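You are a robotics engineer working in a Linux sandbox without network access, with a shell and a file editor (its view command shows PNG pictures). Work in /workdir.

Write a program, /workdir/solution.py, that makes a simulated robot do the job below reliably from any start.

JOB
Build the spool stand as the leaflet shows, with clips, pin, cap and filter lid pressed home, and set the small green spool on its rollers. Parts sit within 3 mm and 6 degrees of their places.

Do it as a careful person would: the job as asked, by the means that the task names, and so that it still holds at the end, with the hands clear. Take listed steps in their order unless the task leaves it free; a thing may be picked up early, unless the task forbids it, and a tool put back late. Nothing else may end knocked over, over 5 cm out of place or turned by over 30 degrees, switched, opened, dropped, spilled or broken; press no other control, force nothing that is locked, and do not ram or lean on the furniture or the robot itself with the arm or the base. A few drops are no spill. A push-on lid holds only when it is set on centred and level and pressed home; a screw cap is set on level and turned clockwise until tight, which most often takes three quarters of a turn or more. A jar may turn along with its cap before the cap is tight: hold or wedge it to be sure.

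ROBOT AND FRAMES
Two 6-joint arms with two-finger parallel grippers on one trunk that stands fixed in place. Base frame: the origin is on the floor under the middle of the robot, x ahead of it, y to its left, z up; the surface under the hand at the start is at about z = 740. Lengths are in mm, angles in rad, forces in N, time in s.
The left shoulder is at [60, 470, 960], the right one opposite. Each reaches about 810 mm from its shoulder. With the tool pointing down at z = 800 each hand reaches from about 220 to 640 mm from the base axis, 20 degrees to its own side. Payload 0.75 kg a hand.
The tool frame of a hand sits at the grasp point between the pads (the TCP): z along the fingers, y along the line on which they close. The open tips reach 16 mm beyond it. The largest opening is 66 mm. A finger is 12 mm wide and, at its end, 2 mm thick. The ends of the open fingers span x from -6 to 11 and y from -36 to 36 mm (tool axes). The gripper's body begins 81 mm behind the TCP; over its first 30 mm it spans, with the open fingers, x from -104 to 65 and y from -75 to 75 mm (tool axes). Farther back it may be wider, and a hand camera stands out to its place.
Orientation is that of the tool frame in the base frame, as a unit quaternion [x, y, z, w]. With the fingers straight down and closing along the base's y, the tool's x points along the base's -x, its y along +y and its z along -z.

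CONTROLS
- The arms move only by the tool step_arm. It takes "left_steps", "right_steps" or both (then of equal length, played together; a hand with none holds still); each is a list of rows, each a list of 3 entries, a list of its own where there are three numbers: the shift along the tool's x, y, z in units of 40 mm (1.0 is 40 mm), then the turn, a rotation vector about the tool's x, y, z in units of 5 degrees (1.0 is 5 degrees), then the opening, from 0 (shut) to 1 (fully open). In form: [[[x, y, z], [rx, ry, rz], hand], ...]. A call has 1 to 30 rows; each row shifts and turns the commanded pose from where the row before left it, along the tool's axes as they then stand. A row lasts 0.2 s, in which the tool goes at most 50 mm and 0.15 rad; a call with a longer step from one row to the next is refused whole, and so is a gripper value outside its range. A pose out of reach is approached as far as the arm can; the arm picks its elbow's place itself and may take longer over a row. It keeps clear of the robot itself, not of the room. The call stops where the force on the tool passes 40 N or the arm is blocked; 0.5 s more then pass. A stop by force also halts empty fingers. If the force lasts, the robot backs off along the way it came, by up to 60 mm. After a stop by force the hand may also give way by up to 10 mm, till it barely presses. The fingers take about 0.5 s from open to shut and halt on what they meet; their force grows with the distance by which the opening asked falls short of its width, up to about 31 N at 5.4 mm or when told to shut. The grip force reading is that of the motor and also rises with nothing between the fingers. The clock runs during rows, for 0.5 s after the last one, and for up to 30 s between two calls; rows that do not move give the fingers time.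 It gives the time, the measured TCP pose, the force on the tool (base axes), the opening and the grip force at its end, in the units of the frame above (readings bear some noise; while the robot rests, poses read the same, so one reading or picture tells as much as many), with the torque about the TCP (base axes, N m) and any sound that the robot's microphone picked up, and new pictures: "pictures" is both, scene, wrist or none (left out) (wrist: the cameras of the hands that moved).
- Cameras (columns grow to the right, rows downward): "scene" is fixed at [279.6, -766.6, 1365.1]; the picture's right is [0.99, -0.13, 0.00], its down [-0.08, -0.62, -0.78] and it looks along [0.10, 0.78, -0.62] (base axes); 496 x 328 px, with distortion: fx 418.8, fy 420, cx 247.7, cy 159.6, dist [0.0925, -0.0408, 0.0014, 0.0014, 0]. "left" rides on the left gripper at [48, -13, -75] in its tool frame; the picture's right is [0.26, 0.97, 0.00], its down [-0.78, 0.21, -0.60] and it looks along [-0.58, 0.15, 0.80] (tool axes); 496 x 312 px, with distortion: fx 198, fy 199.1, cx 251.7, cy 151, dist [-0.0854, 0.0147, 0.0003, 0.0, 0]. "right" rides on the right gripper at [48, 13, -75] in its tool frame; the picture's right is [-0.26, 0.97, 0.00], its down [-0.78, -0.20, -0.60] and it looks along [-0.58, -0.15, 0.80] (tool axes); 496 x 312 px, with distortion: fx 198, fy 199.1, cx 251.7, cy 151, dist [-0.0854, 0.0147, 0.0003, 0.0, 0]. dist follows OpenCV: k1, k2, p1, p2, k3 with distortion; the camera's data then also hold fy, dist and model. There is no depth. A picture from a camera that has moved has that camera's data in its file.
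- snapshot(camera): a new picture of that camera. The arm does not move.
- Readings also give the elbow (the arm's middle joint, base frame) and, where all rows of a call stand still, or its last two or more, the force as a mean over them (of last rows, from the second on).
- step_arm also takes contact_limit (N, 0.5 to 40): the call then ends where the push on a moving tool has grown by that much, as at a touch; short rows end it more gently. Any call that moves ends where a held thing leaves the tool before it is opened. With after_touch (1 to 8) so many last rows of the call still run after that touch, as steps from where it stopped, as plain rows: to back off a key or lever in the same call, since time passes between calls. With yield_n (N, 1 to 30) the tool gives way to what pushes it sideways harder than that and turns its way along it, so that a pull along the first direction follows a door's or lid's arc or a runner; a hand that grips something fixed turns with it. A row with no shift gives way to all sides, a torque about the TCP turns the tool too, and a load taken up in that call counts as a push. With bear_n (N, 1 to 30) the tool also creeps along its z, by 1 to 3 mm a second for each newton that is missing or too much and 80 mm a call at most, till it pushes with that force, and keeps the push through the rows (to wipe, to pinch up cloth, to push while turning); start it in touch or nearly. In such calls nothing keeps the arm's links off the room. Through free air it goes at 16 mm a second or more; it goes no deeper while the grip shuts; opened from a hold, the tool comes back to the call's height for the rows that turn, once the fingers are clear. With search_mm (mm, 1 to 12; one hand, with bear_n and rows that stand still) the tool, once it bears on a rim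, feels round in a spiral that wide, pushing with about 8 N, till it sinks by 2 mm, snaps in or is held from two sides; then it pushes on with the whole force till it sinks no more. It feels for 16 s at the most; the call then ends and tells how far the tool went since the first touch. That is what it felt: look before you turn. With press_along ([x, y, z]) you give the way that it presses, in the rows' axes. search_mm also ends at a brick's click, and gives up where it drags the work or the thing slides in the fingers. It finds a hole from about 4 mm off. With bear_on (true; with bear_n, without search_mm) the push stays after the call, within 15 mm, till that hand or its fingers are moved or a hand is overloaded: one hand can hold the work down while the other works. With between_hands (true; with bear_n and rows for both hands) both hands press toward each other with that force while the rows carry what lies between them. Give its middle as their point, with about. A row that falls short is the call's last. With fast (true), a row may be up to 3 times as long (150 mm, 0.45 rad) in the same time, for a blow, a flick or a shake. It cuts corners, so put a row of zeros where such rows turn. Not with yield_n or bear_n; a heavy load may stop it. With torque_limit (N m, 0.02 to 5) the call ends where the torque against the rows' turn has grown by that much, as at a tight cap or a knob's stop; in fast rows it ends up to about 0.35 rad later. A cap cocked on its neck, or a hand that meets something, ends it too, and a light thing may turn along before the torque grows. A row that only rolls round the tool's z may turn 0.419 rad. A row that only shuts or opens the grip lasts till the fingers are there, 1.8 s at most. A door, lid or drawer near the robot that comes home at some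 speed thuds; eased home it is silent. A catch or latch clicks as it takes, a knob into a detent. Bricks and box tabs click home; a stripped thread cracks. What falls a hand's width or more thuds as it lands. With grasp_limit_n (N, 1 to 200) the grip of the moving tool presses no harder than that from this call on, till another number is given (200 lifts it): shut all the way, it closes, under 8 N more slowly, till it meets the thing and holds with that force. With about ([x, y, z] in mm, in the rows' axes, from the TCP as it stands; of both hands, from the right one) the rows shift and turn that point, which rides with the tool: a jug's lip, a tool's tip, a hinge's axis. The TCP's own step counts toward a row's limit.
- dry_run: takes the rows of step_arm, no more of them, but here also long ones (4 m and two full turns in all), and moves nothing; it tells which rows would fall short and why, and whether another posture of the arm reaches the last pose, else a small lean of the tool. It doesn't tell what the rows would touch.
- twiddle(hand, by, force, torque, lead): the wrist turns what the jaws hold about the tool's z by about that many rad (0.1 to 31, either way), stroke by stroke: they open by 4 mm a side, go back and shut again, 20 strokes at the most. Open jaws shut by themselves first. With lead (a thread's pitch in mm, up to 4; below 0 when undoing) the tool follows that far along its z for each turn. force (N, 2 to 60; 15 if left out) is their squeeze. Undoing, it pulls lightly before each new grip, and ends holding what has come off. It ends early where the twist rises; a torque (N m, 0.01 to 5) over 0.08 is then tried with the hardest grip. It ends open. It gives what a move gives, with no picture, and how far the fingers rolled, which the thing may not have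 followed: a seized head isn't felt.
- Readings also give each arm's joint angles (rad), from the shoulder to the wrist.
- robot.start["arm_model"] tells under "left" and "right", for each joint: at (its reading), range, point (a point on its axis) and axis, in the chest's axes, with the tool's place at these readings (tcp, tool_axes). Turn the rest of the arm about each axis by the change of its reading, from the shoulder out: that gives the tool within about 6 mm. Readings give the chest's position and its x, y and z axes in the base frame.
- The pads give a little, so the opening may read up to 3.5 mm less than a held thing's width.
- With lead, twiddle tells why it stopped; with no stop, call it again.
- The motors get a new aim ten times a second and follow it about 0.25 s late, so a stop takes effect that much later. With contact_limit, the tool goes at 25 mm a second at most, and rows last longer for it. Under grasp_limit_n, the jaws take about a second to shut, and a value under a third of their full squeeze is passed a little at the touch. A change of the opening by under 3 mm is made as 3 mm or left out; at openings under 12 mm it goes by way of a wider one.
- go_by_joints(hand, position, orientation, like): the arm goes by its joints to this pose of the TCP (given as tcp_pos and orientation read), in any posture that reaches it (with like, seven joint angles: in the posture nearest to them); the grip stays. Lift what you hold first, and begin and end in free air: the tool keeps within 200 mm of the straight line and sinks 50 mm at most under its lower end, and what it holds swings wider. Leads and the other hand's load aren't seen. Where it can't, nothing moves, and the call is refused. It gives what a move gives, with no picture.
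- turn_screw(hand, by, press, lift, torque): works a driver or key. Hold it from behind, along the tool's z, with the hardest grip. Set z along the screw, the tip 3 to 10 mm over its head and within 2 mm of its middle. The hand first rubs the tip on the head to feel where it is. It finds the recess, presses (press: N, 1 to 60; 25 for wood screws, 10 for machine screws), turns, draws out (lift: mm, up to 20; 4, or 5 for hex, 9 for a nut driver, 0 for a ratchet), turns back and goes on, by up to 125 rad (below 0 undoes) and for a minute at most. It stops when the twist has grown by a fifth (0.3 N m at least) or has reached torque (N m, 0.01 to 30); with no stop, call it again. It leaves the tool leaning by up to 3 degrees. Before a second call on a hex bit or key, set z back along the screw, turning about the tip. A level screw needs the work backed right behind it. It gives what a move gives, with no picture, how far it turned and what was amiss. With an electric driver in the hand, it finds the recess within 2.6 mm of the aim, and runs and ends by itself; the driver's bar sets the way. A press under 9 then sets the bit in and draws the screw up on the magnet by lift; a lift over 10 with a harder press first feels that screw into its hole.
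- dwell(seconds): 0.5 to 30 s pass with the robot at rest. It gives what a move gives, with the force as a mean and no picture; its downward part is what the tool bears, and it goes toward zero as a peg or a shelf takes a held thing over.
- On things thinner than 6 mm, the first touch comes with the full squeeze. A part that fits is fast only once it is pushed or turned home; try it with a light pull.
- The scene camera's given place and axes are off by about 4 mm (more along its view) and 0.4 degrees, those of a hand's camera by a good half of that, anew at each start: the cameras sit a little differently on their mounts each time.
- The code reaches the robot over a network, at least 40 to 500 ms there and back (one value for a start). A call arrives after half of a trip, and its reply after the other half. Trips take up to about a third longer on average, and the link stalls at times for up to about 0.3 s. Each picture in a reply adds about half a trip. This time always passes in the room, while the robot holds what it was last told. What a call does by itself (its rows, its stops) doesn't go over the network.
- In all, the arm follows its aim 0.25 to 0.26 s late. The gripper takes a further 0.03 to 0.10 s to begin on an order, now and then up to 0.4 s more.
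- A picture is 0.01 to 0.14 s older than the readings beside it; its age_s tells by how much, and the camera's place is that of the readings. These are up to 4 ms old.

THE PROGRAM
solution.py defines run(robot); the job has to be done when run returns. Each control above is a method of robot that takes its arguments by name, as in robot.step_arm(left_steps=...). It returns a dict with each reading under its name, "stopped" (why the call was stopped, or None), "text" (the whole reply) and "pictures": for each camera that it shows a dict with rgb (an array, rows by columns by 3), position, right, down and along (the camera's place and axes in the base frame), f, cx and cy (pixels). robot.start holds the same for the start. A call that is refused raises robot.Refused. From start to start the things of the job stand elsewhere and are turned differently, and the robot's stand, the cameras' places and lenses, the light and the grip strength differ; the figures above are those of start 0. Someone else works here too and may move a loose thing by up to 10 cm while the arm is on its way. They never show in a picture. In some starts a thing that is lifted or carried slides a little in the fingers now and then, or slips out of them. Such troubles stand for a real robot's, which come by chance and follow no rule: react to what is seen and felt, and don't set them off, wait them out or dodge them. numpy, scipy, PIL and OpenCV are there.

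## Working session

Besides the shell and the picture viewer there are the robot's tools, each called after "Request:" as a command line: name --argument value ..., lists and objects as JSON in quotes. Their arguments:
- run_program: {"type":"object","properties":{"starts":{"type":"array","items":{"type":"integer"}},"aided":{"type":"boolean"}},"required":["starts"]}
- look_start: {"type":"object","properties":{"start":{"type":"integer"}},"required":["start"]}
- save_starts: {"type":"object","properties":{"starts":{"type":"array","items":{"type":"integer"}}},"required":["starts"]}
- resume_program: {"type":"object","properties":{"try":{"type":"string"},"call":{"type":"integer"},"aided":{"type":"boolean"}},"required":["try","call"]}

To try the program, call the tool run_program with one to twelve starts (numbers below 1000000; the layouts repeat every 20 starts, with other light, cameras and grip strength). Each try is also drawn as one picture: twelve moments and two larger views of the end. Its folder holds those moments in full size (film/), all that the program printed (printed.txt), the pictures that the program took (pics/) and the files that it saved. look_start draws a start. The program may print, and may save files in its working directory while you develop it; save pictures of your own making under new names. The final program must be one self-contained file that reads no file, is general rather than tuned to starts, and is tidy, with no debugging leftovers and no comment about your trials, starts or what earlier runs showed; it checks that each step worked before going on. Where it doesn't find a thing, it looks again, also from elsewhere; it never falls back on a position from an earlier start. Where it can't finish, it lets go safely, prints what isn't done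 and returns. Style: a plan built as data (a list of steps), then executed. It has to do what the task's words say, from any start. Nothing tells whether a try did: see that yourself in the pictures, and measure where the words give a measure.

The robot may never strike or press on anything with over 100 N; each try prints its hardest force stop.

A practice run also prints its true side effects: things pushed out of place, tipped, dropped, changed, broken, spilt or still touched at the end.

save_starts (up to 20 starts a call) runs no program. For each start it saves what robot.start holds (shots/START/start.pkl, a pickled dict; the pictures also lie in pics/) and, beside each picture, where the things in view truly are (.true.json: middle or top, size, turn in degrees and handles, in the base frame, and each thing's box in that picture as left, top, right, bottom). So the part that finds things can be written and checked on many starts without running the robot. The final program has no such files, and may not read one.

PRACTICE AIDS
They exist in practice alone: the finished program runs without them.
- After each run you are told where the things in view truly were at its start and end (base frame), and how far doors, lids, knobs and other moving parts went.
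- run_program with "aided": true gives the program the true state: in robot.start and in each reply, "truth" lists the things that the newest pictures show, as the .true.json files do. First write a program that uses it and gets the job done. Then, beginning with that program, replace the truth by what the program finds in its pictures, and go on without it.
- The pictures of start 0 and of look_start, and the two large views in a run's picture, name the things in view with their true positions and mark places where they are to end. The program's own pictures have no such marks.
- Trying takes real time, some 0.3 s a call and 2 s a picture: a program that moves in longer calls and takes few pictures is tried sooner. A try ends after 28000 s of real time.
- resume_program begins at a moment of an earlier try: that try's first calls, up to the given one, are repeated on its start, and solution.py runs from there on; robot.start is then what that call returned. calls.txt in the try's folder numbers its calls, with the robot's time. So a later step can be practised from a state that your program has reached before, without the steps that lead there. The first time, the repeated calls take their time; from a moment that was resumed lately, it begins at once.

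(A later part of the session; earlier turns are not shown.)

```bash
cd /workdir && cat src/k_plan.py && cat src/c_solid.py && cat src/e_view.py
```

```text
# ---------------------------------------------------------------- the plan

TIPS = np.array([5.4, 0.0, 15.3])


def hold(point, yaw, lean=0.0):
    """The tool's pose with the middle of its finger tips at a point."""
    return shift(*point) @ downward(yaw, lean) @ shift(*-TIPS)


@dataclass
class Grip:
    """A way to hold a part: its width there, how high the finger tips stay, and the tool's angles in degrees.

    The tips may be shifted along the part's x, and go deeper along the tool's z; the fingers open wider by room.
    """
    width: float
    tips: float
    yaws: tuple = range(0, 360, 20)
    shifts: tuple = (0,)
    price: float = 0.0
    leans: tuple = range(-10, 41, 5)
    rolls: tuple = (0,)
    deeper: float = 0.0
    room: float = 22.0

    @property
    def opening(self):
        return min(self.width + self.room, FULL_OPENING)

    def fills(self, hand):
        return not hand.lost and 0.65 * self.width - 1 < hand.opening < self.width + 2.5

    def holds(self):
        """Poses of the tool in the part's frame, each with a price."""
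        return [(spin(Y, roll * DEG) @ hold((x, 0, self.tips), yaw * DEG, lean * DEG) @ shift(z=self.deeper),
                 self.price + 0.1 * abs(lean) + 0.3 * abs(x))
                for yaw in self.yaws for lean in self.leans for x in self.shifts for roll in self.rolls]


@dataclass
class Part:
    """A kind of part: the side on which it is laid out, its grips, and how it may be rolled in its seat.

    Once toppled, it is put in with one of the steep grips; the flat ones serve to lay it out for that.
    """
    kind: str
    side: str
    grips: list
    steep_grips: list = ()
    flat_grips: list = ()
    rolls: tuple = (0,)
    stored_as: str = None

    @property
    def kinds(self):
        return self.kind, self.stored_as

    def seats(self, place):
        """The equivalent poses of the part in its place on the base."""
        return [flat(*place, yaw * DEG) @ spin(Y, roll * DEG)
                for yaw in range(0, 360, SYMMETRY.get(self.kind, 20)) for roll in self.rolls]


LENGTHWISE, CROSSWISE, ALL_ROUND = (0, 180), (90, 270), range(0, 360, 15)
STEEP, FLAT = range(-55, -24, 5), (-110, -100, -90, -80, -70, 70, 80, 90, 100, 110)
CHEEK = Part("cheek", "left", [Grip(7.6, 33, LENGTHWISE, (0, -12, 12))],
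             [Grip(7.1, 41, CROSSWISE, both(46), leans=STEEP, room=6)],
             [Grip(52, 0, CROSSWISE, (-26,), leans=FLAT, rolls=(90,), deeper=2, room=14),
              Grip(7.1, 42, CROSSWISE, both(46), price=10, leans=FLAT, deeper=2, room=6)])
ROLLER = Part("roller", "left", [Grip(22, -6, CROSSWISE)], rolls=range(-30, 31, 5))
CLIP = Part("clip", "right", [Grip(14, 13.5, LENGTHWISE), Grip(17.6, 17, CROSSWISE, price=12)],
            *[[Grip(width, 18, yaws, leans=leans, deeper=2, room=12) for width, yaws in ((14, LENGTHWISE), (17.6, CROSSWISE))]
              for leans in (STEEP, FLAT)])
POT = Part("pot", "right", [Grip(30, 20)])
WAD = Part("wad", "right", [Grip(22, 21)])
LID = Part("lid", "right", [Grip(36, 5)])
PIN = Part("pin", "right", [Grip(8, 17)], stored_as="holder")
PULLEY = Part("pulley", "right", [Grip(32, 2.5)])
CAP = Part("cap", "right", [Grip(16, 4.5)])
SPOOL = Part("spool", "left", [Grip(45, 30, LENGTHWISE)],
             [Grip(52, 0, CROSSWISE, (44,), leans=(-90, -80, 80, 90), rolls=ALL_ROUND[::2], deeper=-7, room=14)],
             rolls=ALL_ROUND)


@dataclass(eq=False)
class Step:
    """One part and its place on the base, with heights above that place.

    At its mouth it first meets its seat, and at fall it is let go. From tight on it has to be pressed: with up to
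    press newtons while it is held, and then with up to tamp from above. With a slant (degrees), one corner goes first;
    with seek, the hand feels round that far for a narrow mouth. A seat with play has to be met within so many mm.
    """
    name: str
    part: Part
    place: tuple
    mouth: float
    tight: float = 0.0
    press: float = 0.0
    tamp: float = 0.0
    fall: float = 0.0
    slant: float = 0.0
    seek: float = 0.0
    within: float = 0.0
    rides_on: str = None

    @property
    def end(self):
        return self.tight + self.fall


PLAN = [
    *[Step("cheek in its slot", CHEEK, (CRADLE_X, y, -14), 18.3, slant=5) for y in both(SLOT_Y)],
    *[Step("roller in its notches", ROLLER, (CRADLE_X + x, 0, 20.7), 31) for x in both(NOTCH_X)],
    *[Step("clip over an axle", CLIP, (CRADLE_X + x, y, 26), 12, tight=3, press=26, rides_on="cheek")
      for x in both(NOTCH_X) for y in both(SLOT_Y)],
    Step("filter pot in its hole", POT, (POT_X, 0, -14), 14),
    Step("wad in the pot", WAD, (POT_X, 0, -4), 24, fall=6),
    Step("lid on the pot", LID, (POT_X, 0, 14), 6, tight=0.5, press=14, tamp=32, seek=3),
    Step("pin in its hole", PIN, (PIN_X, 0, -14), 14, tight=6.5, press=14, tamp=32, seek=3),
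    Step("pulley on the pin", PULLEY, (PIN_X, 0, 0), 26, fall=3, seek=3),
    Step("cap on the pin", CAP, (PIN_X, 0, 15.5), 10, tight=5, press=14, tamp=32),
    Step("spool on the rollers", SPOOL, (CRADLE_X, 0, 92.2), 22, within=1.5),
]

KIT = Counter(step.part.kind for step in PLAN)

# Where a hand looks: x and y (toward its own side), the camera's height, and its swing in degrees.
SURVEY = [(420, 0, 300, 0), (420, 0, 220, 40), (400, 0, 200, -35),
          (430, 300, 260, 0), (460, 300, 250, 40), (430, 300, 240, -40)]
SEARCH = [(x, y, 230, swing) for swing in (15, -35) for x in (340, 490) for y in (0, 150, 300, 450)]


# ---------------------------------------------------------------- solids


@dataclass
class Solid:
    """A box or a cylinder (along its own z), possibly cut out of its shape."""
    round: bool
    at: np.ndarray
    half: np.ndarray
    colour: str = None
    cut: bool = False
    edges: str = "all"

    @property
    def corners(self):
        return carry(self.at, (np.indices((2, 2, 2)).reshape(3, -1).T * 2 - 1) * self.half)

    def distance(self, points):
        """How far points (shape axes) lie outside; negative within."""
        local = np.abs(carry(inverse(self.at), points))
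        if self.round:
            local = np.c_[np.hypot(local[:, 0], local[:, 1]), 0 * local[:, 0], local[:, 2]]
        beyond = local - self.half
        return np.linalg.norm(np.maximum(beyond, 0), axis=1) + np.minimum(beyond.max(1), 0)

    def span(self, origin, rays):
        """Where rays enter and leave, and the normals there (shape axes)."""
        R = self.at[:3, :3]
        o, d = (origin - self.at[:3, 3]) @ R, rays @ R
        d = np.where(np.abs(d) < 1e-9, 1e-9, d)
        near, far = (-np.sign(d) * self.half - o) / d, (np.sign(d) * self.half - o) / d
        if self.round:
            a, b = d[:, 0] ** 2 + d[:, 1] ** 2, d[:, :2] @ o[:2]
            root = b * b - a * (o[:2] @ o[:2] - self.half[0] ** 2)
            root = np.where(root > 0, np.sqrt(np.abs(root)), -1e6)
            near[:, :2], far[:, :2] = ((-b - root) / a)[:, None], ((-b + root) / a)[:, None]
        ends = []
        for t, axis, sign in ((near.max(1), near.argmax(1), -1), (far.min(1), far.argmin(1), 1)):
            normal = np.eye(3)[axis] * np.sign(d) * sign
            if self.round:
                normal = np.where(axis[:, None] < 2, unit((o + d * t[:, None]) * (1, 1, 0)), normal)
            ends += [t, normal @ R.T]
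        return ends

    def outline(self, eye, spacing):
        """Points and tangents (shape axes) on the edges and, seen from eye, on the limbs."""
        points, tangents = [], []
        levels = (1,) if self.edges == "top" else (1, -1)
        if self.round:
            a = strokes(2 * np.pi * self.half[0], spacing) * np.pi
            for level in levels:
                points.append(np.c_[np.cos(a), np.sin(a), np.full(len(a), level)])
                tangents.append(np.c_[-np.sin(a), np.cos(a), 0 * a])
            o = carry(inverse(self.at), eye)
            ratio = self.half[0] / max(np.hypot(o[0], o[1]), 1e-6)
            if ratio < 1 and self.edges == "all" and not self.cut:
                s = strokes(2 * self.half[2], spacing)
                for a in np.arctan2(o[1], o[0]) + np.array([1, -1]) * np.arccos(ratio):
                    points.append(np.c_[np.full(len(s), np.cos(a)), np.full(len(s), np.sin(a)), s])
                    tangents.append(np.tile(Z, (len(s), 1)))
        else:
            for axis in range(3 if self.edges == "all" else 2):
                s = strokes(2 * self.half[axis], spacing)
                for u in (1, -1):
                    for v in levels:
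                        points.append(np.insert(np.tile([u, v], (len(s), 1)).astype(float), axis, s, 1))
                        tangents.append(np.tile(np.eye(3)[axis], (len(s), 1)))
        return carry(self.at, np.vstack(points) * self.half), np.vstack(tangents) @ self.at[:3, :3].T


class Hull:
    """The convex solid that wraps some points."""
    cut, edges, colour = False, "all", None

    def __init__(self, points):
        hull = ConvexHull(points)
        self.corners, self.planes = hull.points, hull.equations
        self.ridges = [self.corners[np.delete(hull.simplices[a], k)]
                       for a, beside in enumerate(hull.neighbors) for k, b in enumerate(beside)
                       if a < b and self.planes[a, :3] @ self.planes[b, :3] < 0.99]

    def span(self, origin, rays):
        towards = rays @ self.planes[:, :3].T
        t = -(self.planes[:, :3] @ origin + self.planes[:, 3]) / np.where(np.abs(towards) < 1e-9, 1e-9, towards)
        near, far = np.where(towards < 0, t, -1e9), np.where(towards < 0, 1e9, t)
        return near.max(1), self.planes[near.argmax(1), :3], far.min(1), self.planes[far.argmin(1), :3]

    def outline(self, eye, spacing):
        points = [a + (b - a) * (strokes(np.linalg.norm(b - a), spacing)[:, None] + 1) / 2 for a, b in self.ridges]
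        return np.vstack(points), np.repeat([unit(b - a) for a, b in self.ridges], list(map(len, points)), 0)


def strokes(length, spacing):
    """Evenly spaced places between -1 and 1 along a line of this length."""
    count = max(2, int(length / spacing))
    return (np.arange(count) + 0.5) / count * 2 - 1


def box(x, y, z, **more):
    """A box from its extents along the three axes."""
    extent = np.array([x, y, z], float)
    return Solid(False, pose(extent.mean(1)), np.diff(extent)[:, 0] / 2, **more)


def post(diameter, z, x=0.0, y=0.0, **more):
    """An upright cylinder."""
    return Solid(True, shift(x, y, np.mean(z)), np.array([diameter, diameter, z[1] - z[0]]) / 2, **more)


def shaft(diameter, y, **more):
    """A cylinder along y."""
    at = shift(y=np.mean(y)) @ spin(X, -np.pi / 2)
    return Solid(True, at, np.array([diameter, diameter, y[1] - y[0]]) / 2, **more)


def both(half):
    return -half, half


@dataclass
class Shape:
    colour: str
    solids: list

    def __post_init__(self):
        self.corners = np.vstack([solid.corners for solid in self.solids])
        self.low, self.high = self.corners.min(0), self.corners.max(0)
        self.middle, self.radius = (self.low + self.high) / 2, np.linalg.norm(self.high - self.low) / 2
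        for solid in self.solids:
            solid.colour = solid.colour or self.colour

    def hit(self, origin, rays):
        """Distance, normal and colour index where each ray first meets the shape."""
        depth, normal, colour = np.full(len(rays), np.inf), np.zeros_like(rays), np.zeros(len(rays), int)
        cuts = [s.span(origin, rays) for s in self.solids if s.cut]
        for solid in self.solids:
            if solid.cut:
                continue
            t, n, leave, _ = solid.span(origin, rays)
            for start, _, end, wall in cuts:
                within = (start <= t + 1e-3) & (t < end)
                t, n = np.where(within, end, t), np.where(within[:, None], -wall, n)
            first = (t < leave - 1e-3) & (t > 0) & (t < depth)
            depth[first], normal[first], colour[first] = t[first], n[first], COLOUR[solid.colour]
        return depth, normal, colour


def cast(placed, rays):
    """First hit of camera rays on (shape, pose in the camera's frame) pairs."""
    depth, normal = np.full(len(rays), np.inf), np.zeros_like(rays)
    owner, colour = np.full(len(rays), -1), np.full(len(rays), COLOUR["grey"])
    for index, (shape, T) in enumerate(placed):
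        centre = carry(T, shape.middle)
        close = np.flatnonzero(centre @ centre - (rays @ centre) ** 2 < shape.radius ** 2)
        if len(close):
            t, n, c = shape.hit(inverse(T)[:3, 3], rays[close] @ T[:3, :3])
            first = t < depth[close]
            at = close[first]
            depth[at], normal[at], owner[at], colour[at] = t[first], n[first] @ T[:3, :3].T, index, c[first]
    return depth, normal, owner, colour


# ---------------------------------------------------------------- pictures


class View:
    """One hand camera's picture, balanced so that the table has its known colour."""

    def __init__(self, picture, cast_colour=None):
        rgb = np.ascontiguousarray(picture["rgb"][..., :3], np.float32) / 255
        wood = wood_colour(rgb)
        self.cast_colour = next(c for c in (cast_colour, wood, COLOURS["wood"]) if c is not None)
        rgb = rgb * np.float32(np.divide(COLOURS["wood"], self.cast_colour))
        if wood is not None:
            rgb *= np.sum(self.cast_colour) / wood.sum()
        self.labels, self.light = name_colours(rgb), rgb ** GAMMA
        self.size = np.array(rgb.shape[1::-1])
        self.focal = np.array([picture["f"], picture.get("fy", picture["f"])], float)
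        self.centre = np.array([picture["cx"], picture["cy"]], float)
        self.dist = np.array(picture.get("dist", np.zeros(5)), float)
        axes = np.c_[picture["right"], picture["down"], picture["along"]]
        self.reported = pose(picture["position"], Rotation.from_matrix(axes).as_matrix())
        self.hidden = np.zeros(rgb.shape[:2], np.uint8)

    def bend(self, xy):
        k1, k2, p1, p2, k3 = self.dist
        x, y = xy[..., 0], xy[..., 1]
        r = x * x + y * y
        radial = 1 + r * (k1 + r * (k2 + r * k3))
        return np.stack([x * radial + 2 * p1 * x * y + p2 * (r + 2 * x * x),
                         y * radial + 2 * p2 * x * y + p1 * (r + 2 * y * y)], -1)

    def project(self, points):
        """Pixels of points given in the camera's frame."""
        xy = np.clip(points[..., :2] / np.maximum(points[..., 2:], 1e-3), -3, 3)
        return self.bend(xy) * self.focal + self.centre

    def rays(self, pixels):
        """Unit rays through pixels, in the camera's frame."""
        goal = (np.asarray(pixels, float) - self.centre) / self.focal
        xy = goal.copy()
        for _ in range(8):
            xy += goal - self.bend(xy)
        return unit(np.concatenate([xy, np.ones_like(xy[..., :1])], -1))

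    def hide(self, triangles, margin):
        """Marks the pixels that these triangles (camera's frame) cover."""
        sides = np.roll(triangles, -1, 1) - triangles
        outlines = triangles[:, :, None] + sides[:, :, None] * np.linspace(0, 1, 6, False)[:, None]
        for outline in np.rint(self.project(outlines.reshape(len(triangles), -1, 3))).astype(np.int32):
            cv2.fillPoly(self.hidden, [outline], 1)
            cv2.polylines(self.hidden, [outline], True, 1, 2 * margin + 1)

    def shows(self, pixels, margin=2):
        """Which pixels lie in the picture and are not hidden."""
        inside = ((pixels >= margin) & (pixels <= self.size - 1 - margin)).all(-1)
        return inside & (self.read(self.hidden, pixels) == 0)

    def read(self, image, pixels):
        at = np.clip(np.rint(pixels).astype(int), 0, self.size - 1)
        return image[at[..., 1], at[..., 0]]

    def sample(self, pixels):
        grid = np.asarray(pixels, np.float32).reshape(len(pixels), -1, 2)
        found = cv2.remap(self.light, grid, None, cv2.INTER_CUBIC, borderMode=cv2.BORDER_REPLICATE)
        return found.reshape(pixels.shape[:-1] + (3,))


@dataclass
class Edges:
    """Model points that should lie on edges in a picture, and how those edges should look."""
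    points: np.ndarray
    normals: np.ndarray
    outward: np.ndarray
    filters: np.ndarray = None
    signed: np.ndarray = None
    found: np.ndarray = None
    strength: np.ndarray = None

    def search(self, view, T, reach):
        """Looks up to reach pixels to either side of each model point for its edge in the picture."""
        pixels = view.project(carry(T, self.points))
        steps = np.arange(-reach - 1.5, reach + 1.6, 0.5)
        lines = pixels[:, None] + steps[:, None] * self.normals[:, None]
        aside = self.normals[:, None, ::-1] * (1, -1)
        colours = sum(view.sample(lines + k * aside) for k in (-1, 0, 1)) / 3
        profile = (colours * self.filters[:, None]).sum(-1)
        slope = (profile[:, 4:] - profile[:, :-4]) + (profile[:, 3:-1] - profile[:, 1:-3])
        slope = np.where(self.signed[:, None], slope, np.abs(slope)) * view.shows(lines[:, 2:-2])
        steps, middle = steps[3:-3], slope[:, 1:-1]
        grain = 0.004 + 0.05 * np.linalg.norm(colours[:, 3:-3], axis=-1)
        clear = np.clip(middle / grain - 1, 0, None) * (middle >= slope[:, :-2]) * (middle > slope[:, 2:])
        best = (np.sqrt(clear) * np.exp(-0.5 * (steps / (0.9 * reach)) ** 2)).argmax(1)
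        rows = np.arange(len(best))
        low, top, high = slope[rows, best], slope[rows, best + 1], slope[rows, best + 2]
        offset = steps[best] + 0.25 * (high - low) / np.maximum(2 * top - low - high, 1e-6)
        self.strength = np.minimum(clear[rows, best] / 2.5, 1)
        self.found = pixels + np.clip(offset, -reach - 1, reach + 1)[:, None] * self.normals

    def misses(self, view, T):
        """How far each found edge lies from its model point (pixels), and the slope of that by a twist of T."""
        seen = carry(T, self.points)
        pixels = view.project(seen)
        slopes = np.stack([((view.project(seen + 0.01 * a) - pixels) * self.normals).sum(1) * 100
                           for a in (X, Y, Z)], 1)
        return ((self.found - pixels) * self.normals).sum(1), np.c_[slopes, np.cross(seen, slopes)]

    def agreement(self, view, T):
        """The share of the model's edges that the picture bears out."""
        return np.mean((np.abs(self.misses(view, T)[0]) < 1.0) & (self.strength > 0.1))


def visible_edges(view, placed, index, spacing=2.5):
    """The edges of placed[index] that the camera sees, given everything else that is placed."""
    shape, T = placed[index]
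    step = max(0.7, spacing * np.linalg.norm(carry(T, shape.middle)) / view.focal[0])
    outlines = [solid.outline(inverse(T)[:3, 3], step) for solid in shape.solids if solid.edges != "none"]
    points, tangents = (np.vstack(part) for part in zip(*outlines))
    seen = carry(T, points)
    pixels = view.project(seen)
    way = view.project(seen + 0.1 * tangents @ T[:3, :3].T) - pixels
    normals = unit(way[:, ::-1] * (1, -1))
    keep = (seen[:, 2] > 10) & (np.linalg.norm(way, axis=1) * seen[:, 2] > 0.03 * view.focal[0])
    keep &= view.shows(pixels + 2 * normals) & view.shows(pixels - 2 * normals)
    points, pixels, normals, reach = points[keep], pixels[keep], normals[keep], np.linalg.norm(seen[keep], axis=1)
    probes = pixels + np.array([-0.1, 0.1, -1.6, 1.6])[:, None, None] * normals
    depth, facing, owner, colour = (found.reshape((4, len(points)) + found.shape[1:])
                                    for found in cast(placed, view.rays(probes.reshape(-1, 2))))
    slack = 1.0 + 0.012 * reach
    own = (owner[:2] == index) & (np.abs(depth[:2] - reach) < slack)
    keep = own.any(0) & (depth[:2].min(0) > reach - slack) & (colour[:2] == colour[2:]).all(0)
    backdrop = view.read(view.labels, pixels + np.array([-5, 5])[:, None, None] * normals) == COLOUR["wood"]
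    colour = np.where((owner[:2] < 0) & (backdrop | (shape.colour == "white")), COLOUR["wood"], colour[:2])
    before, after = PALETTE[colour] ** GAMMA
    contrast, brighter = unit(after) - unit(before), (after - before).sum(1)
    tinted = np.linalg.norm(contrast, axis=1) > 0.2
    crease = (facing[0] * facing[1]).sum(1) < 0.6
    keep &= (colour[0] != colour[1]) | ((crease | ~own.all(0)) & (colour[0] != COLOUR["black"]))
    keep &= tinted | (((facing[:2] * facing[2:]).sum(-1) > 0.5) | (owner[:2] != index)).all(0)
    on_black = (colour == COLOUR["black"]).any(0)
    tinted &= ~on_black
    if shape.colour == "steel":
        keep &= ~((colour == COLOUR["black"]) & (owner[:2] != index)).any(0)
    sign = np.where(on_black | (np.abs(brighter) > 1.0), np.sign(brighter), 0)
    if shape.colour == "white":
        own &= facing[:2] @ T[:3, 2] > 0.9
        keep &= own.any(0) & ((owner == index) | (owner < 0)).all(0)
        sign = np.where(own[1], 1, -1)
    filters = np.where(tinted[:, None], unit(contrast), unit(before + after) * np.where(sign < 0, -1, 1)[:, None])
    if shape.colour == "steel":
        on_white = (colour == COLOUR["white"]).any(0)
        filters[on_white], sign[on_white] = 0.5 * filters[on_white], 0
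    outward = own[0].astype(float) - own[1]
    return Edges(*(part[keep] for part in (points, normals, outward, filters, tinted | (sign != 0))))


@dataclass
class Patch:
    """How well a shape covers its likeness in a picture once shifted, and how far its edges may then still be off."""
    overlap: float = 0.0
    area: float = 0.0
    share: float = 0.0
    pixel: np.ndarray = None
    point: np.ndarray = None
    reach: float = 4.0

    def __bool__(self):
        return self.pixel is not None


def match_outline(view, placed, index, radius):
    """Slides the edges of placed[index] by up to radius pixels onto edges in the picture."""
    edges = visible_edges(view, placed, index, 1.5)
    if len(edges.points) < 12:
        return Patch()
    pixels, steps = view.project(carry(placed[index][1], edges.points)), np.arange(-int(radius), int(radius) + 1)
    shifts = np.stack(np.meshgrid(steps, steps), -1).reshape(-1, 2)
    before, after = (view.sample(pixels + shifts[:, None] + k * edges.normals) for k in both(0.7))
    slope = ((after - before) * edges.filters).sum(-1) / (0.004 + 0.025 * np.linalg.norm(before + after, axis=-1))
    worth = (np.tanh(np.where(edges.signed, slope, np.abs(slope)) / 4) * view.shows(pixels + shifts[:, None])).mean(1)
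    best = (worth - 0.08 * (shifts ** 2).sum(1) / radius ** 2).argmax()
    middle = edges.points.mean(0)
    return Patch(worth[best], np.prod(np.ptp(pixels, axis=0)), 1.0,
                 view.project(carry(placed[index][1], middle)) + shifts[best], middle, 2.5)


def match_patch(view, placed, index, radius):
    """Slides the silhouette of placed[index] by up to radius pixels onto the pixels of the colour that it shows."""
    shape, T = placed[index]
    if shape.colour == "steel":
        return match_outline(view, placed, index, min(radius, 24))
    corners = view.project(carry(T, shape.corners))
    rim = 3 + 0.05 * min(np.ptp(corners, axis=0).max(), 150)
    low, high = np.maximum(corners.min(0) - rim, -20), np.minimum(corners.max(0) + rim, view.size + 20)
    if (high - low < 4).any() or carry(T, shape.middle)[2] < 20:
        return Patch()
    stride = max(1, int(np.sqrt(np.prod(high - low) / 1500)))
    pad, low = int(radius / stride) + 1, np.rint(low)
    columns, rows = ((high - low) / stride).astype(int) + 1
    wide = low + stride * np.stack(np.meshgrid(np.arange(-pad, columns + pad), np.arange(-pad, rows + pad)), -1)
    pixels = wide[pad:-pad, pad:-pad].reshape(-1, 2)
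    rays = view.rays(pixels)
    depth, _, owner, colour = cast(placed, rays)
    shares = np.bincount(colour[owner == index], minlength=len(COLOUR))
    hue = COLOUR[shape.colour] if shares[COLOUR[shape.colour]] >= 0.12 * shares.sum() else shares.argmax()
    alike = colour == hue
    own = alike & (owner == index)
    if shape.colour == "white":
        own &= np.abs(carry(inverse(T), rays * np.where(own, depth, 0)[:, None])[:, 2]) < 0.5
    if own.sum() < 6:
        return Patch()
    inner = np.float32(own).reshape(rows, columns)
    ring = cv2.dilate(inner, np.ones((2 * int(rim / stride) + 3,) * 2)) * ~alike.reshape(rows, columns)
    shown, right = view.shows(wide, 0), view.read(view.labels, wide) == hue
    hits, lacks, strays = (cv2.matchTemplate(np.float32(image), np.float32(mask), cv2.TM_CCORR) for image, mask in (
        (shown & right, inner), (shown & ~right, inner), (shown & right, ring)))
    shifts = stride * np.stack(np.meshgrid(*[np.arange(-pad, pad + 1)] * 2), -1)
    worth = hits - lacks - strays - 0.1 * np.sqrt(own.sum()) * np.linalg.norm(shifts, axis=-1) / stride
    best = np.unravel_index(worth.argmax(), worth.shape)
    middle = np.flatnonzero(own)[np.linalg.norm(pixels[own] - pixels[own].mean(0), axis=1).argmin()]
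    seen = hits[best] + lacks[best]
    return Patch(hits[best] / max(seen + strays[best], 1), seen * stride ** 2, seen / own.sum(),
                 pixels[middle] + shifts[best], carry(inverse(T), rays[middle] * depth[middle]),
                 4 + 0.16 * stride * np.sqrt(abs(seen)))
```

```bash
cd /workdir && cat src/l_shop.py && cat src/z_main.py && cat src/h_hand.py
```

```text
# ---------------------------------------------------------------- the workshop

FAMILIES = (("cheek",), ("roller",), ("spool",), ("clip",), ("pot", "lid"), ("wad", "cap"), ("pulley",), ("holder",))
OTHER = {"left": "right", "right": "left"}
CRUISE_Z, ABOVE_ALL_Z = 950.0, 912.0
COMFORT_REACH, ELBOW_ROOM, TRUNK_X = 585.0, 185.0, 210.0
NUDGED = spread((4, 4, 0), (0, 0, 4))
STRAYED = spread((4, 4, 2), (0.5, 0.5, 4))
BASE_HOLDS = [((POT_X, 32.3 * side, -11), yaw, 50.0) for side in (1, -1) for yaw in (0, np.pi)] + [
    ((94.2, 0, -11), yaw, 66.0) for yaw in both(np.pi / 2)]


class Trouble(Exception):
    """Something went wrong that a fresh attempt may mend."""


def lattice(*extents):
    return np.stack(np.meshgrid(*[np.linspace(a, b, 2 + int((b - a) / 14)) for a, b in extents]), -1).reshape(-1, 3)


GRIPPER_BODY = np.vstack([lattice((-17, 17), (-75, 75), (-100, -81)), lattice((20, 65), (-24, 24), (-90, -68)),
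                          lattice((-104, 25), (-28, 28), (-140, -103))])
FINGER_SKIN = np.vstack([FINGER_TIP + t * (FINGER_WAIST - FINGER_TIP) for t in np.linspace(0, 1, 9)] + [FINGER_ROOT])


def hand_points(opening):
    return np.vstack([GRIPPER_BODY] + [(FINGER_SKIN + (0, opening / 2, 0)) * (1, side, 1) for side in (1, -1)])


def overhang(T):
    """How far the gripper reaches past the work, toward the leaflet that leans back behind it."""
    return max(0.0, (carry(T, GRIPPER_BODY) @ (1, 0, -0.3)).max() + 0.3 * TABLE_Z - 590)


def raised(T, height):
    return shift(z=height) @ T


def drawn_back(T, distance):
    return T @ shift(z=-distance)


def lifted(side, T, height):
    """The pose at this height above another, drawn in toward the shoulder if it would be out of reach."""
    T = raised(T, max(0.0, height - T[2, 3]))
    wrist = T[:3, 3] - HAND_LENGTH * T[:3, 2] - shoulder(side)
    level = np.sqrt(max(594.0 ** 2 - wrist[2] ** 2, 0.0))
    return shift(*(wrist[:2] * min(0.0, level / np.linalg.norm(wrist[:2]) - 1))) @ T


def bearing(side, point):
    away = point - shoulder(side)
    return np.arctan2(away[1], away[0])


def viewpoint(hand, target, height, swing, least_lean=-10):
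    """A tool pose whose camera looks at a point from this height, swung aside from the shoulder's line of sight."""
    for lean in np.arange(least_lean, 41, 5) * DEG:
        camera = downward(bearing(hand.side, target) + swing, lean) @ hand.camera.value
        camera[:3, 3] = target + camera[:3, 2] * height / camera[2, 2]
        if within_reach(hand.side, camera @ inverse(hand.camera.value)):
            return camera @ inverse(hand.camera.value)
    return None


def lean_needed(side, places, point, yaws):
    """The least lean (degrees) that brings a point of the base within reach, leaning along one of these yaws."""
    away = spots(places, np.array([point]))[:, 0] - shoulder(side)[:2]
    far = np.linalg.norm(away, axis=1)
    along = far if yaws is None else np.max(
        [away[:, 0] * np.cos(places[:, 2] + yaw) + away[:, 1] * np.sin(places[:, 2] + yaw) for yaw in yaws], 0)
    room = COMFORT_REACH ** 2 - far ** 2 + along ** 2
    needed = np.where(room > 0, along - np.sqrt(np.abs(room)), HAND_LENGTH)
    return np.arcsin(np.clip(needed / HAND_LENGTH, 0, 1)) / DEG


def awkwardness(places):
    along, square = (0, np.pi), np.arange(4) * np.pi / 2
    leans = np.array([lean_needed("left", places, (CRADLE_X, y), along) for y in both(SLOT_Y)]
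                     + [lean_needed("left", places, (CRADLE_X + x, 0), None) for x in both(NOTCH_X)]
                     + [lean_needed("right", places, (CRADLE_X + x, y), square) for x in both(NOTCH_X) for y in both(SLOT_Y)]
                     + [lean_needed("right", places, (x, 0), None) for x in (POT_X, PIN_X)])
    return leans.max(0) + 0.4 * leans.mean(0)


class Shop:
    """The two hands and what they know of the table."""

    def __init__(self, robot):
        self.belief, self.ground = Belief(), Ground()
        self.hands = {side: Hand(robot, side, self.belief) for side in OTHER}
        self.sight = Sight(self.belief, self.hands.values())
        self.base, self.base_found = Body("base", flat(420, 0, DECK_Z)), False
        self.working, self.laid_out, self.seats = None, None, {}
        for hand in self.hands.values():
            self.sight.calibrate_camera(hand)

    def use(self, side):
        """The hand of this side, once the other one is out of its way."""
        if self.working != side:
            self.park(self.hands[OTHER[side]])
            self.working = side
        return self.hands[side]

    def park(self, hand):
        self.travel(hand, shift(330, 0.8 * shoulder(hand.side)[1], 1000) @ downward(0), CRUISE_Z)

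    def loose(self, *kinds):
        """The parts of these kinds that are not built in yet, those that were seen most often first."""
        bodies = [body for body in self.sight.bodies if body.kind in kinds and body not in self.seats]
        return sorted(bodies, key=lambda body: -body.sightings)

    def loads(self, hand):
        return [body for body in self.sight.bodies if body.carrier is hand]

    def travel(self, hand, goal, height, look=False):
        """Goes up, across and down to a pose, at this height or as much higher as the things in the way need."""
        for height in height + np.arange(8) * 20:
            ways = [lifted(hand.side, hand.pose, height), lifted(hand.side, goal, height)]
            if min(self.clearance(hand, T, hand.grip) for T in hand.path(*ways, 130.0)) > 22:
                break
        if hand.adrift:
            hand.go(ways.pop(0), speed=200.0, free=False)
            hand.resync()
        return hand.go(*ways, goal, speed=200.0, look=look)

    def clearance(self, hand, T, opening, ignored=None):
        """How near the hand and its load come to any known thing in this pose."""
        loads = [body for body in self.loads(hand) if body is not ignored]
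        points = carry(T, np.vstack([hand_points(opening)] + [
            carry(load.value, lattice(*zip(load.shape.low, load.shape.high))) for load in loads]))
        near = [body for body in self.sight.bodies if body not in loads + [ignored]
                and np.linalg.norm(body.position - T[:3, 3]) < 170 + body.shape.radius]
        return min([solid.distance(carry(inverse(body.pose), points)).min()
                    for body in near for solid in body.shape.solids if not solid.cut] + [50.0])

    def look_at(self, hand, target, height, swing):
        """Takes a picture of a point of the table, from above the spool's height if that might stand anywhere."""
        lowest = TABLE_Z if self.sight.of_kind("spool") else ABOVE_ALL_Z
        self.use(hand.side)
        for height in height + np.arange(6) * 20:
            T = viewpoint(hand, np.array([*target, TRAY_Z]), height, swing * DEG)
            if T is not None and T[2, 3] > lowest and self.clearance(hand, T, hand.grip) > 25:
                return self.travel(hand, T, min(T[2, 3], CRUISE_Z), look=True)
        return False

    def watch(self, hand):
        """Has the other hand look at the base and this hand's load, and withdraw again; tells whether it saw the base."""
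        other, target = self.hands[OTHER[hand.side]], np.r_[hand.position[:2], DECK_Z + 40]
        arm, along = KDTree(arm_points(hand.side, hand.pose)), heading(self.base.pose) - bearing(other.side, target)
        swings = sorted(np.arange(-75, 76, 15) * DEG, key=lambda swing: abs(wrap(swing - along, np.pi)))
        for T in filter(np.any, (viewpoint(other, target, height, swing, 15) for swing in swings for height in (180, 210))):
            points = arm_points(other.side, T)
            if arm.query(points)[0].min() > ELBOW_ROOM and points[-6:, 0].min() > TRUNK_X and not overhang(T):
                other.grip = FULL_OPENING
                self.travel(other, T, T[2, 3], look=True)
                seen = self.sight.track(other, self.base, SHOVED) or self.sight.relocate(other, self.base)
                log('watch', seen, '%.0f %.2f' % (wrap(heading(T) - heading(self.base.pose), np.pi) / DEG, self.sight.worth), notes(other)); shot(self, other, 'watch', True)  # dev
                for load in self.loads(hand) * seen:
                    self.belief.doubt(load, spread(0.3, 0.3))
                    self.sight.track(other, load)
                self.park(other)
                return seen
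        log('nowatch')  # dev
        return False

    def take_stock(self, hand):
        """Brings what is known of the loose things up to date with the hand's picture."""
        if self.base_found:
            self.sight.track(hand, self.base, SHOVED, recalibrate=True)
        else:
            self.base_found = self.sight.relocate(hand, self.base)
        for body in self.sight.bodies:
            if body.carrier is None and body is not self.base and np.linalg.norm(body.position - hand.position) < 330:
                drift = SHOVED if body.kind == "spool" else STRAYED
                if not self.sight.track(hand, body, drift) and self.sight.missing(hand, body):
                    self.forget(body)
        for family in FAMILIES:
            self.discover(hand, family)
        self.sight.mask_whole_fingers(hand)
        self.ground.add(hand, self.base if self.base_found else None)
        shot(self, hand, 'stock')  # dev

    def discover(self, hand, family):
        """Takes in new parts of one colour. Where one kind seems too many, its look-alikes are told apart afresh."""
        for kind in family if len(family) > 1 else ():
            for body in self.loose(kind) if len(self.sight.of_kind(kind)) > KIT[kind] else ():
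                self.forget(body)
        built = Counter(body.kind for body in self.seats)
        kinds = [kind for kind in family if built[kind] < max(KIT[kind], 1)]
        if kinds:
            self.sight.discover(hand, kinds)

    def forget(self, body):
        log('forget', body.kind, body.position)  # dev
        self.belief.drop(body)
        self.seats.pop(body, None)

    def knows(self, count, kinds):
        """Whether so many loose parts are known; one that may have fallen anyhow needs a second sighting."""
        return count <= sum(body.sightings > 0 or body.kind not in self.sight.fallen for body in self.loose(*kinds))

    def review(self, hand, place):
        """Has a fresh look at what is around a place."""
        if self.look_at(hand, place, 220, 0):
            self.take_stock(hand)

    def look_around(self, side, views, until=lambda: False):
        """Looks from one viewpoint after another, unless what is sought is known."""
        sign = 1 if side == "left" else -1
        for x, y, height, swing in views:
            if not until() and self.look_at(self.hands[side], (x, sign * y), height, sign * swing):
                self.take_stock(self.hands[side])

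    def search(self, side, near, found):
        """Looks for something with this hand, around a place first, and then with the other hand."""
        for side in (side, OTHER[side]):
            x, y = near[0], near[1] * (1 if side == "left" else -1)
            views = sorted(SURVEY + SEARCH, key=lambda view: np.hypot(view[0] - x, view[1] - y))
            self.look_around(side, [(x, y, 220, swing) for swing in (40, -40, 0) if y > -120] + views, found)
        return found()

    def find_base(self, side):
        if not self.search(side, self.base.position, lambda: self.base_found):
            raise Trouble("the base is nowhere to be seen")

    def see_base(self, hand):
        """Tracks the base in the newest picture, or else from farther off; tells whether that picture served."""
        if self.sight.track(hand, self.base, SHOVED):
            return True
        log('base unseen %.2f' % self.sight.worth); shot(self, hand, 'nobase', True)  # dev
        if not (self.loads(hand) and self.watch(hand)):
            self.base_found = False
            self.find_base(OTHER[hand.side] if self.loads(hand) else hand.side)
        return False

    def place_of_base(self):
        return np.r_[self.base.position[:2], heading(self.base.pose)]

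    def best_base_hold(self, route):
        """The hand and hold that take the base farthest along its route."""
        options = []
        for side in self.hands:
            for point, yaw, opening in BASE_HOLDS:
                outer = np.array([point[:2]]) + unit(np.array([point[0] - POT_X, point[1]])) * (opening / 2 + 4)
                room = self.ground.room_at(spots(route, outer))[:, 0]
                for lean in np.arange(-20, 31, 10) * DEG:
                    grip, count = hold(point, yaw, lean), 0
                    tools = [flat(x, y, DECK_Z, turn) @ grip for x, y, turn in route]
                    if not within_reach(side, raised(tools[0], 50)) or room[0] < 3:
                        continue
                    while (count < len(route) and within_reach(side, tools[count]) and room[count] > 1 and
                           abs(joints_for(side, tools[count])[5] - joints_for(side, tools[max(count - 1, 0)])[5]) < 1):
                        count += 1
                    options.append((count - 0.1 * abs(lean) / DEG, count, side, grip, opening))
        return max(options, key=lambda option: option[0], default=(0, 0, None, None, 0))[1:]

    def position_base(self):
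        """Slides the base over the bare table to where both hands reach all its seats with ease."""
        worthwhile = 4
        for _ in range(8):
            self.find_base("right")
            self.ground.draw()
            route = self.ground.route(self.place_of_base(), awkwardness)
            now, then = awkwardness(route[[0, -1]])
            count, side, grip, opening = self.best_base_hold(route)
            log('route', len(route), route[0] * (1, 1, 1 / DEG), route[-1] * (1, 1, 1 / DEG), '%.0f -> %.0f' % (now, then), count, side)  # dev
            if now < then + worthwhile or count < 2:
                return
            hand = self.use(side)
            if self.grasp_base(hand, grip, opening):
                try:
                    self.drag_base(hand, route[:count])
                finally:
                    hand.set_grip(opening)
                hand.go(raised(hand.pose, 60), look=True, free=False)
                if self.see_base(hand):
                    self.take_stock(hand)
                worthwhile += 2

    def grasp_base(self, hand, grip, opening):
        """Grips the base between its pot hole and its rim, unless it has been moved meanwhile."""
        hand.grip, expected = opening, self.base.pose
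        self.travel(hand, raised(expected @ grip, 50), 880.0, look=True)
        for _ in range(4):
            if not self.see_base(hand) or np.abs(gap(expected, self.base.pose) / NUDGED.clip(1e-2)).max() > 3:
                return False
            above = raised(self.base.pose @ grip, 22)
            if (np.abs(gap(hand.pose, above)[:3]) < (1.5, 1.5, 4)).all():
                break
            hand.settle(above, (1.5, 1.5, 4), look=True)
        hand.go(self.base.pose @ grip, speed=60, free=False)
        log('base down', fmt(gap(hand.pose, self.base.pose @ grip)))  # dev
        if gap(self.base.pose @ grip, hand.pose)[2] < 5:
            hand.set_grip(0)
            if hand.opening > 25:
                return True
            hand.set_grip(opening)
        hand.go(raised(hand.pose, 40), free=False)
        return False

    def drag_base(self, hand, route):
        self.belief.doubt(self.base, spread((1.5, 1.5, 0), (0, 0, 1)))
        grip = inverse(self.base.pose) @ hand.pose
        tools = [flat(x, y, DECK_Z, turn) @ grip for x, y, turn in route]
        moving, lead = hand.go(*tools, speed=60, free=False), np.zeros(6)
        for _ in range(3):
            behind = gap(hand.pose, tools[-1]) * (1, 1, 0, 0, 0, 1)
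            if moving and np.linalg.norm(behind[:2]) > 4:
                lead += 0.8 * behind
                moving = hand.go(nudge(tools[-1], lead), speed=40, free=False)
                log('slid', fmt(gap(hand.pose, tools[-1])), hand.force)  # dev
        T = hand.pose @ inverse(grip)
        log('slid', fmt(gap(T, flat(*route[-1, :2], DECK_Z, route[-1, 2]))), hand.force, notes(hand))  # dev
        self.base.value = flat(T[0, 3], T[1, 3], DECK_Z, heading(T))
        self.belief.doubt(self.base, spread((6, 6, 0), (0, 0, 4)))
        hand.go(hand.pose, free=False)


# ---------------------------------------------------------------- the job

ATTEMPTS = 8


def carry_out(shop, step, needed):
    """Does one step of the plan, in several attempts if need be."""
    part, near = step.part, np.array([400.0, 0.6 * shoulder(step.part.side)[1]])
    for attempt in range(1, ATTEMPTS + 1):
        fitting = Fitting(shop, step, attempt)
        try:
            shop.find_base(part.side)
            shop.search(part.side, near, partial(shop.knows, needed, part.kinds))
            candidates = shop.loose(*part.kinds)[:needed]
            if not candidates:
                raise Trouble("the part is nowhere to be seen")
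            ready = [body for body in candidates if body.upright or not part.flat_grips or body is shop.laid_out]
            if not ready:
                fitting = LayingOut(shop, step, attempt)
                fitting.run(candidates)
                fitting, ready = Fitting(shop, step, attempt), [shop.laid_out]
            return fitting.run(ready)
        except Trouble as trouble:
            print(f"{step.name}, attempt {attempt}: {trouble}")
            if fitting.body is None or attempt == ATTEMPTS:
                raise
            near = fitting.body.position[:2]
            shop.review(fitting.hand, near)


def due(shop, undone):
    """The steps for the leaflet's next kind of part, the seat farthest from the shoulder first."""
    return sorted((step for step in undone if step.part is undone[0].part),
                  key=lambda step: -np.linalg.norm(carry(shop.base.pose, step.place) - shoulder(step.part.side)))


def run(robot):
    robot = Tap(robot)  # dev
    shop, undone = Shop(robot), list(PLAN)
    try:
        for side in ("right", "left"):
            shop.look_around(side, SURVEY)
        log(' '.join('%s%s' % (b.kind, b.position[:2]) for b in shop.sight.bodies))  # dev
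        shop.position_base()
        while undone:
            dump(shop, 'ck%03d.pkl' % robot.calls)  # dev
            steps = due(shop, undone)
            carry_out(shop, steps[0], len(steps))
            undone.remove(steps[0])
    except (Trouble, robot.Refused) as trouble:
        print(f"Giving up: {trouble}. Not done: {', '.join(step.name for step in undone)}.")
    else:
        print("The spool stand is built and the spool is on its rollers.")
    for hand in shop.hands.values():
        with suppress(robot.Refused):
            shop.park(hand)
    finish(shop)  # dev
# ---------------------------------------------------------------- hands

FULL_OPENING = 66.0
OFFSET_SIGMA = np.array([0.8, 0.8, 0.8, 2.5, 2.5, 3.0]) * DEG
SLACK_SIGMA = np.array([0.6, 0.8, 0.8, 2.5, 2.5, 2.5]) * 1e-3
DRAG = np.array([[0, -16, -4, 0, -2, -2], [4, 12.5, 6.5, 0, 0, 3]]).T * 1e-3
STIFFNESS = np.array([70, 280, 280, 33, 110, 15]) * 1e3
DRAG_NOISE = np.array([1.0, 2.0, 3.0, 3.0, 4.0, 3.0]) * 1e-3


class Hand:
    """One arm: its readings, its estimated true pose, and moves that allow for the joints' friction."""
    carrier = None

    def __init__(self, robot, side, belief):
        self.robot, self.side, self.belief = robot, side, belief
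        self.offsets, self.slack = Angles(np.zeros(6)), Angles(np.zeros(6))
        belief.reset(self.offsets, OFFSET_SIGMA)
        belief.reset(self.slack, SLACK_SIGMA)
        self.joints, self.mount, self.cast_colour = None, None, None
        self.fingers = [Body((name, side), np.eye(4), self) for name in ("tip", "blade") for side in (1, -1)]
        self.snapped = self.lost = False
        self.take(robot.start)
        self.command, self.grip, self.adrift = self.reading, FULL_OPENING, True
        self.drag, self.drag_cov = DRAG.copy(), np.tile(np.diag([4e-3, 1e-3]) ** 2, (6, 1, 1))
        self.mount = inverse(self.reading) @ self.view.reported
        self.cast_colour = self.view.cast_colour
        self.camera = Body(None, self.mount, self)
        belief.reset(self.camera, spread(3.0, 0.35))

    @property
    def pose(self):
        return tool_pose(self.side, self.joints + self.offsets.value + self.slack.value)

    @property
    def position(self):
        return self.pose[:3, 3]

    def held_up(self, goal):
        """Whether the tool bears on something above this pose."""
        return self.force[2] > 7 and self.position[2] > goal[2, 3] + 1

    def twists(self):
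        twists = joint_twists(self.side, self.joints + self.offsets.value)
        return [(self.offsets, twists), (self.slack, twists)]

    def take(self, reply):
        """Takes in the readings and the picture of a reply."""
        self.reply = reply  # dev
        self.view = None
        self.snapped |= "snap" in reply.get("text", "").partition("heard:")[2].partition("\n")[0]
        self.lost |= "left the tool" in reply.get("text", "")
        self.opening = reply[self.side + "_opening"]
        self.force = np.array(reply.get(self.side + "_mean force", reply[self.side + "_contact_force"]))
        for finger in self.fingers:
            finger.value = shift(y=finger.kind[1] * self.opening / 2)
        turn = Rotation.from_quat(reply[self.side + "_orientation"]).as_matrix()
        if self.side in (reply.get("pictures") or {}):
            self.view = View(reply["pictures"][self.side], self.cast_colour)
            if self.mount is not None:
                turn = (self.view.reported @ inverse(self.mount))[:3, :3]
        self.reading = pose(reply[self.side + "_tcp_pos"], turn)
        before, self.joints = self.joints, joints_for(self.side, self.reading)
        if before is not None:
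            kept = np.exp(-np.linalg.norm(self.joints - before) / 0.25)
            self.slack.value = self.slack.value * kept
            self.belief.fade(self.slack, kept)
            self.belief.doubt(self.slack, SLACK_SIGMA * np.sqrt(1 - kept ** 2))
        return reply

    def aim(self, goal):
        """The joint readings at which the tool truly has this pose."""
        return joints_for(self.side, goal) - self.offsets.value - self.slack.value

    def send(self, commands, look=False, **options):
        """Plays commanded poses as rows, one pose each."""
        for first in range(0, len(commands), 30):
            rows, played = [], [self.command] + commands[first:first + 30]
            for last, command in zip(played, played[1:]):
                step = inverse(last) @ command
                rows.append([list(step[:3, 3] / 40), list(rotvec(step) / DEG / 5), self.grip / FULL_OPENING])
            pictures = {"pictures": "wrist"} if look and first + 30 >= len(commands) else {}
            reply = self.take(self.robot.step_arm(**{self.side + "_steps": rows}, **pictures, **options))
            self.command = played[-1]
            if reply["stopped"] or "out of reach" in reply["text"]:
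                self.command = min((nudge(a, gap(a, b) * t) for a, b in zip(played, played[1:])
                                    for t in np.linspace(0, 1, 21)),
                                   key=lambda T: np.linalg.norm(T[:3, 3] - self.reading[:3, 3]))
                if "measured one" in reply["text"]:
                    self.command = self.resting_command()
                self.drag_cov[:, 0, 0] += 5e-3 ** 2
                self.adrift = True
                return False
        return True

    def resting_command(self, swing=0.0):
        """The command under which the arm, on its way down, would come to rest where it is; the first joint may lag."""
        return tool_pose(self.side, self.joints + self.drag[:, 0] + np.r_[swing, 0.7 * self.drag[1:3, 1], 0, 0, 0])

    def path(self, start, goal, speed):
        """Poses that take the wrist straight to a goal, rolling the way round that it allows."""
        a, b = joints_for(self.side, start), joints_for(self.side, goal)
        roll = (b[0] - a[0]) - (b[5] - a[5]) - (b[3] * np.cos(b[4]) - a[3] * np.cos(a[4]))
        roll += wrap(heading(goal) - heading(start) - roll)
        start, goal = start @ shift(z=-HAND_LENGTH), goal @ shift(z=-HAND_LENGTH)
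        step = gap(start, pose(goal[:3, 3], (spin(Z, -roll) @ goal)[:3, :3]))
        count = int(max(np.linalg.norm(step[:3]), 300 * np.hypot(roll, np.linalg.norm(step[3:]))) / (0.2 * speed)) + 1
        return [nudge(nudge(start, step * t), np.r_[0, 0, 0, 0, 0, roll * t]) @ shift(z=HAND_LENGTH)
                for t in np.arange(1, count + 1) / count]

    def go(self, *goals, speed=150.0, look=False, free=True, push=0.0):
        """Moves through true tool poses, leading each joint by as much as its friction holds it back."""
        start, joints, commands, way = self.pose, self.joints, [], np.zeros(6)
        give = np.r_[-Z, np.cross(self.position, -Z)] @ joint_twists(self.side, joints) * push / STIFFNESS
        for goal in goals:
            for T in self.path(start, goal, speed):
                aim = self.aim(T)
                way, joints = np.clip(0.5 * way + (aim - joints) / 1e-3, -1, 1), aim
                way[0] /= 1 + min(4, ((aim[0] - self.joints[0]) / 0.03) ** 2)
                commands += self.bridge(commands[-1] if commands else self.command,
                                        tool_pose(self.side, aim + give + self.drag[:, 0] + way * self.drag[:, 1]))
            start = goal
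        before = self.joints
        arrived = self.send(commands + commands[-1:], look)
        if arrived and free and not push and not self.held_up(goals[-1]):
            self.learn_drag(way, np.abs(self.joints - before).max())
        return arrived

    @staticmethod
    def bridge(last, command):
        """The command, in as many rows as its distance from the last one asks for."""
        step = gap(last, command)
        count = int(max(np.linalg.norm(step[:3]) / 48, np.linalg.norm(step[3:]) / 0.145)) + 1
        return [nudge(last, step * (k + 1) / count) for k in range(count)]

    def learn_drag(self, way, travel):
        """Updates each joint's sag and friction from how far it came to rest behind its command."""
        behind = joints_for(self.side, self.command) - self.joints
        for drag, cov, lag, sign, noise in zip(self.drag, self.drag_cov, behind, way, DRAG_NOISE):
            cov += np.diag([(0.015 * travel) ** 2 + (0.6 * noise) ** 2, (0.001 * travel) ** 2])
            slope = np.array([1.0, sign])
            gain = cov @ slope / (slope @ cov @ slope + noise ** 2)
            drag += gain * (lag - slope @ drag)
            cov -= np.outer(gain, slope @ cov)

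    def settle(self, goal, within, tries=4, look=False):
        """Goes to a pose and corrects until the readings put the tool near enough to it."""
        for _ in range(tries):
            self.go(goal, speed=80.0)
            if (np.abs(gap(self.pose, goal)[:3]) < within).all() or self.held_up(goal):
                break
        if look:
            self.snapshot()

    def feel_round(self, width):
        """Bears lightly down and spirals till the load sinks in; the force then tells how far aside the command lies."""
        self.send([self.command] * 2, bear_n=3, search_mm=width, press_along=list(-self.pose[2, :3]))
        self.send([self.command] * 6)
        twist = np.cross(self.position - shoulder(self.side), self.force)[2]
        self.command, self.adrift = self.resting_command(-twist / STIFFNESS[0]), True

    def resync(self):
        """In free air: makes the robot's commanded pose a known one again."""
        if not self.adrift:
            return
        with suppress(self.robot.Refused):
            self.take(self.robot.go_by_joints(hand=self.side, position=list(self.command[:3, 3]),
                                              orientation=list(Rotation.from_matrix(self.command[:3, :3]).as_quat())))
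            self.adrift = False

    def snapshot(self):
        self.send([self.command], look=True)

    def set_grip(self, opening, look=False):
        """Moves the fingers, with no lead left on the joints, so that the arm does not creep meanwhile."""
        self.grip = float(np.clip(opening, 0, FULL_OPENING))
        if not opening:
            self.snapped = self.lost = False
        for _ in range(2):
            still = tool_pose(self.side, self.joints + self.drag[:, 0])
            if self.send(self.bridge(self.command, still) + [still] * 2, look):
                break
```

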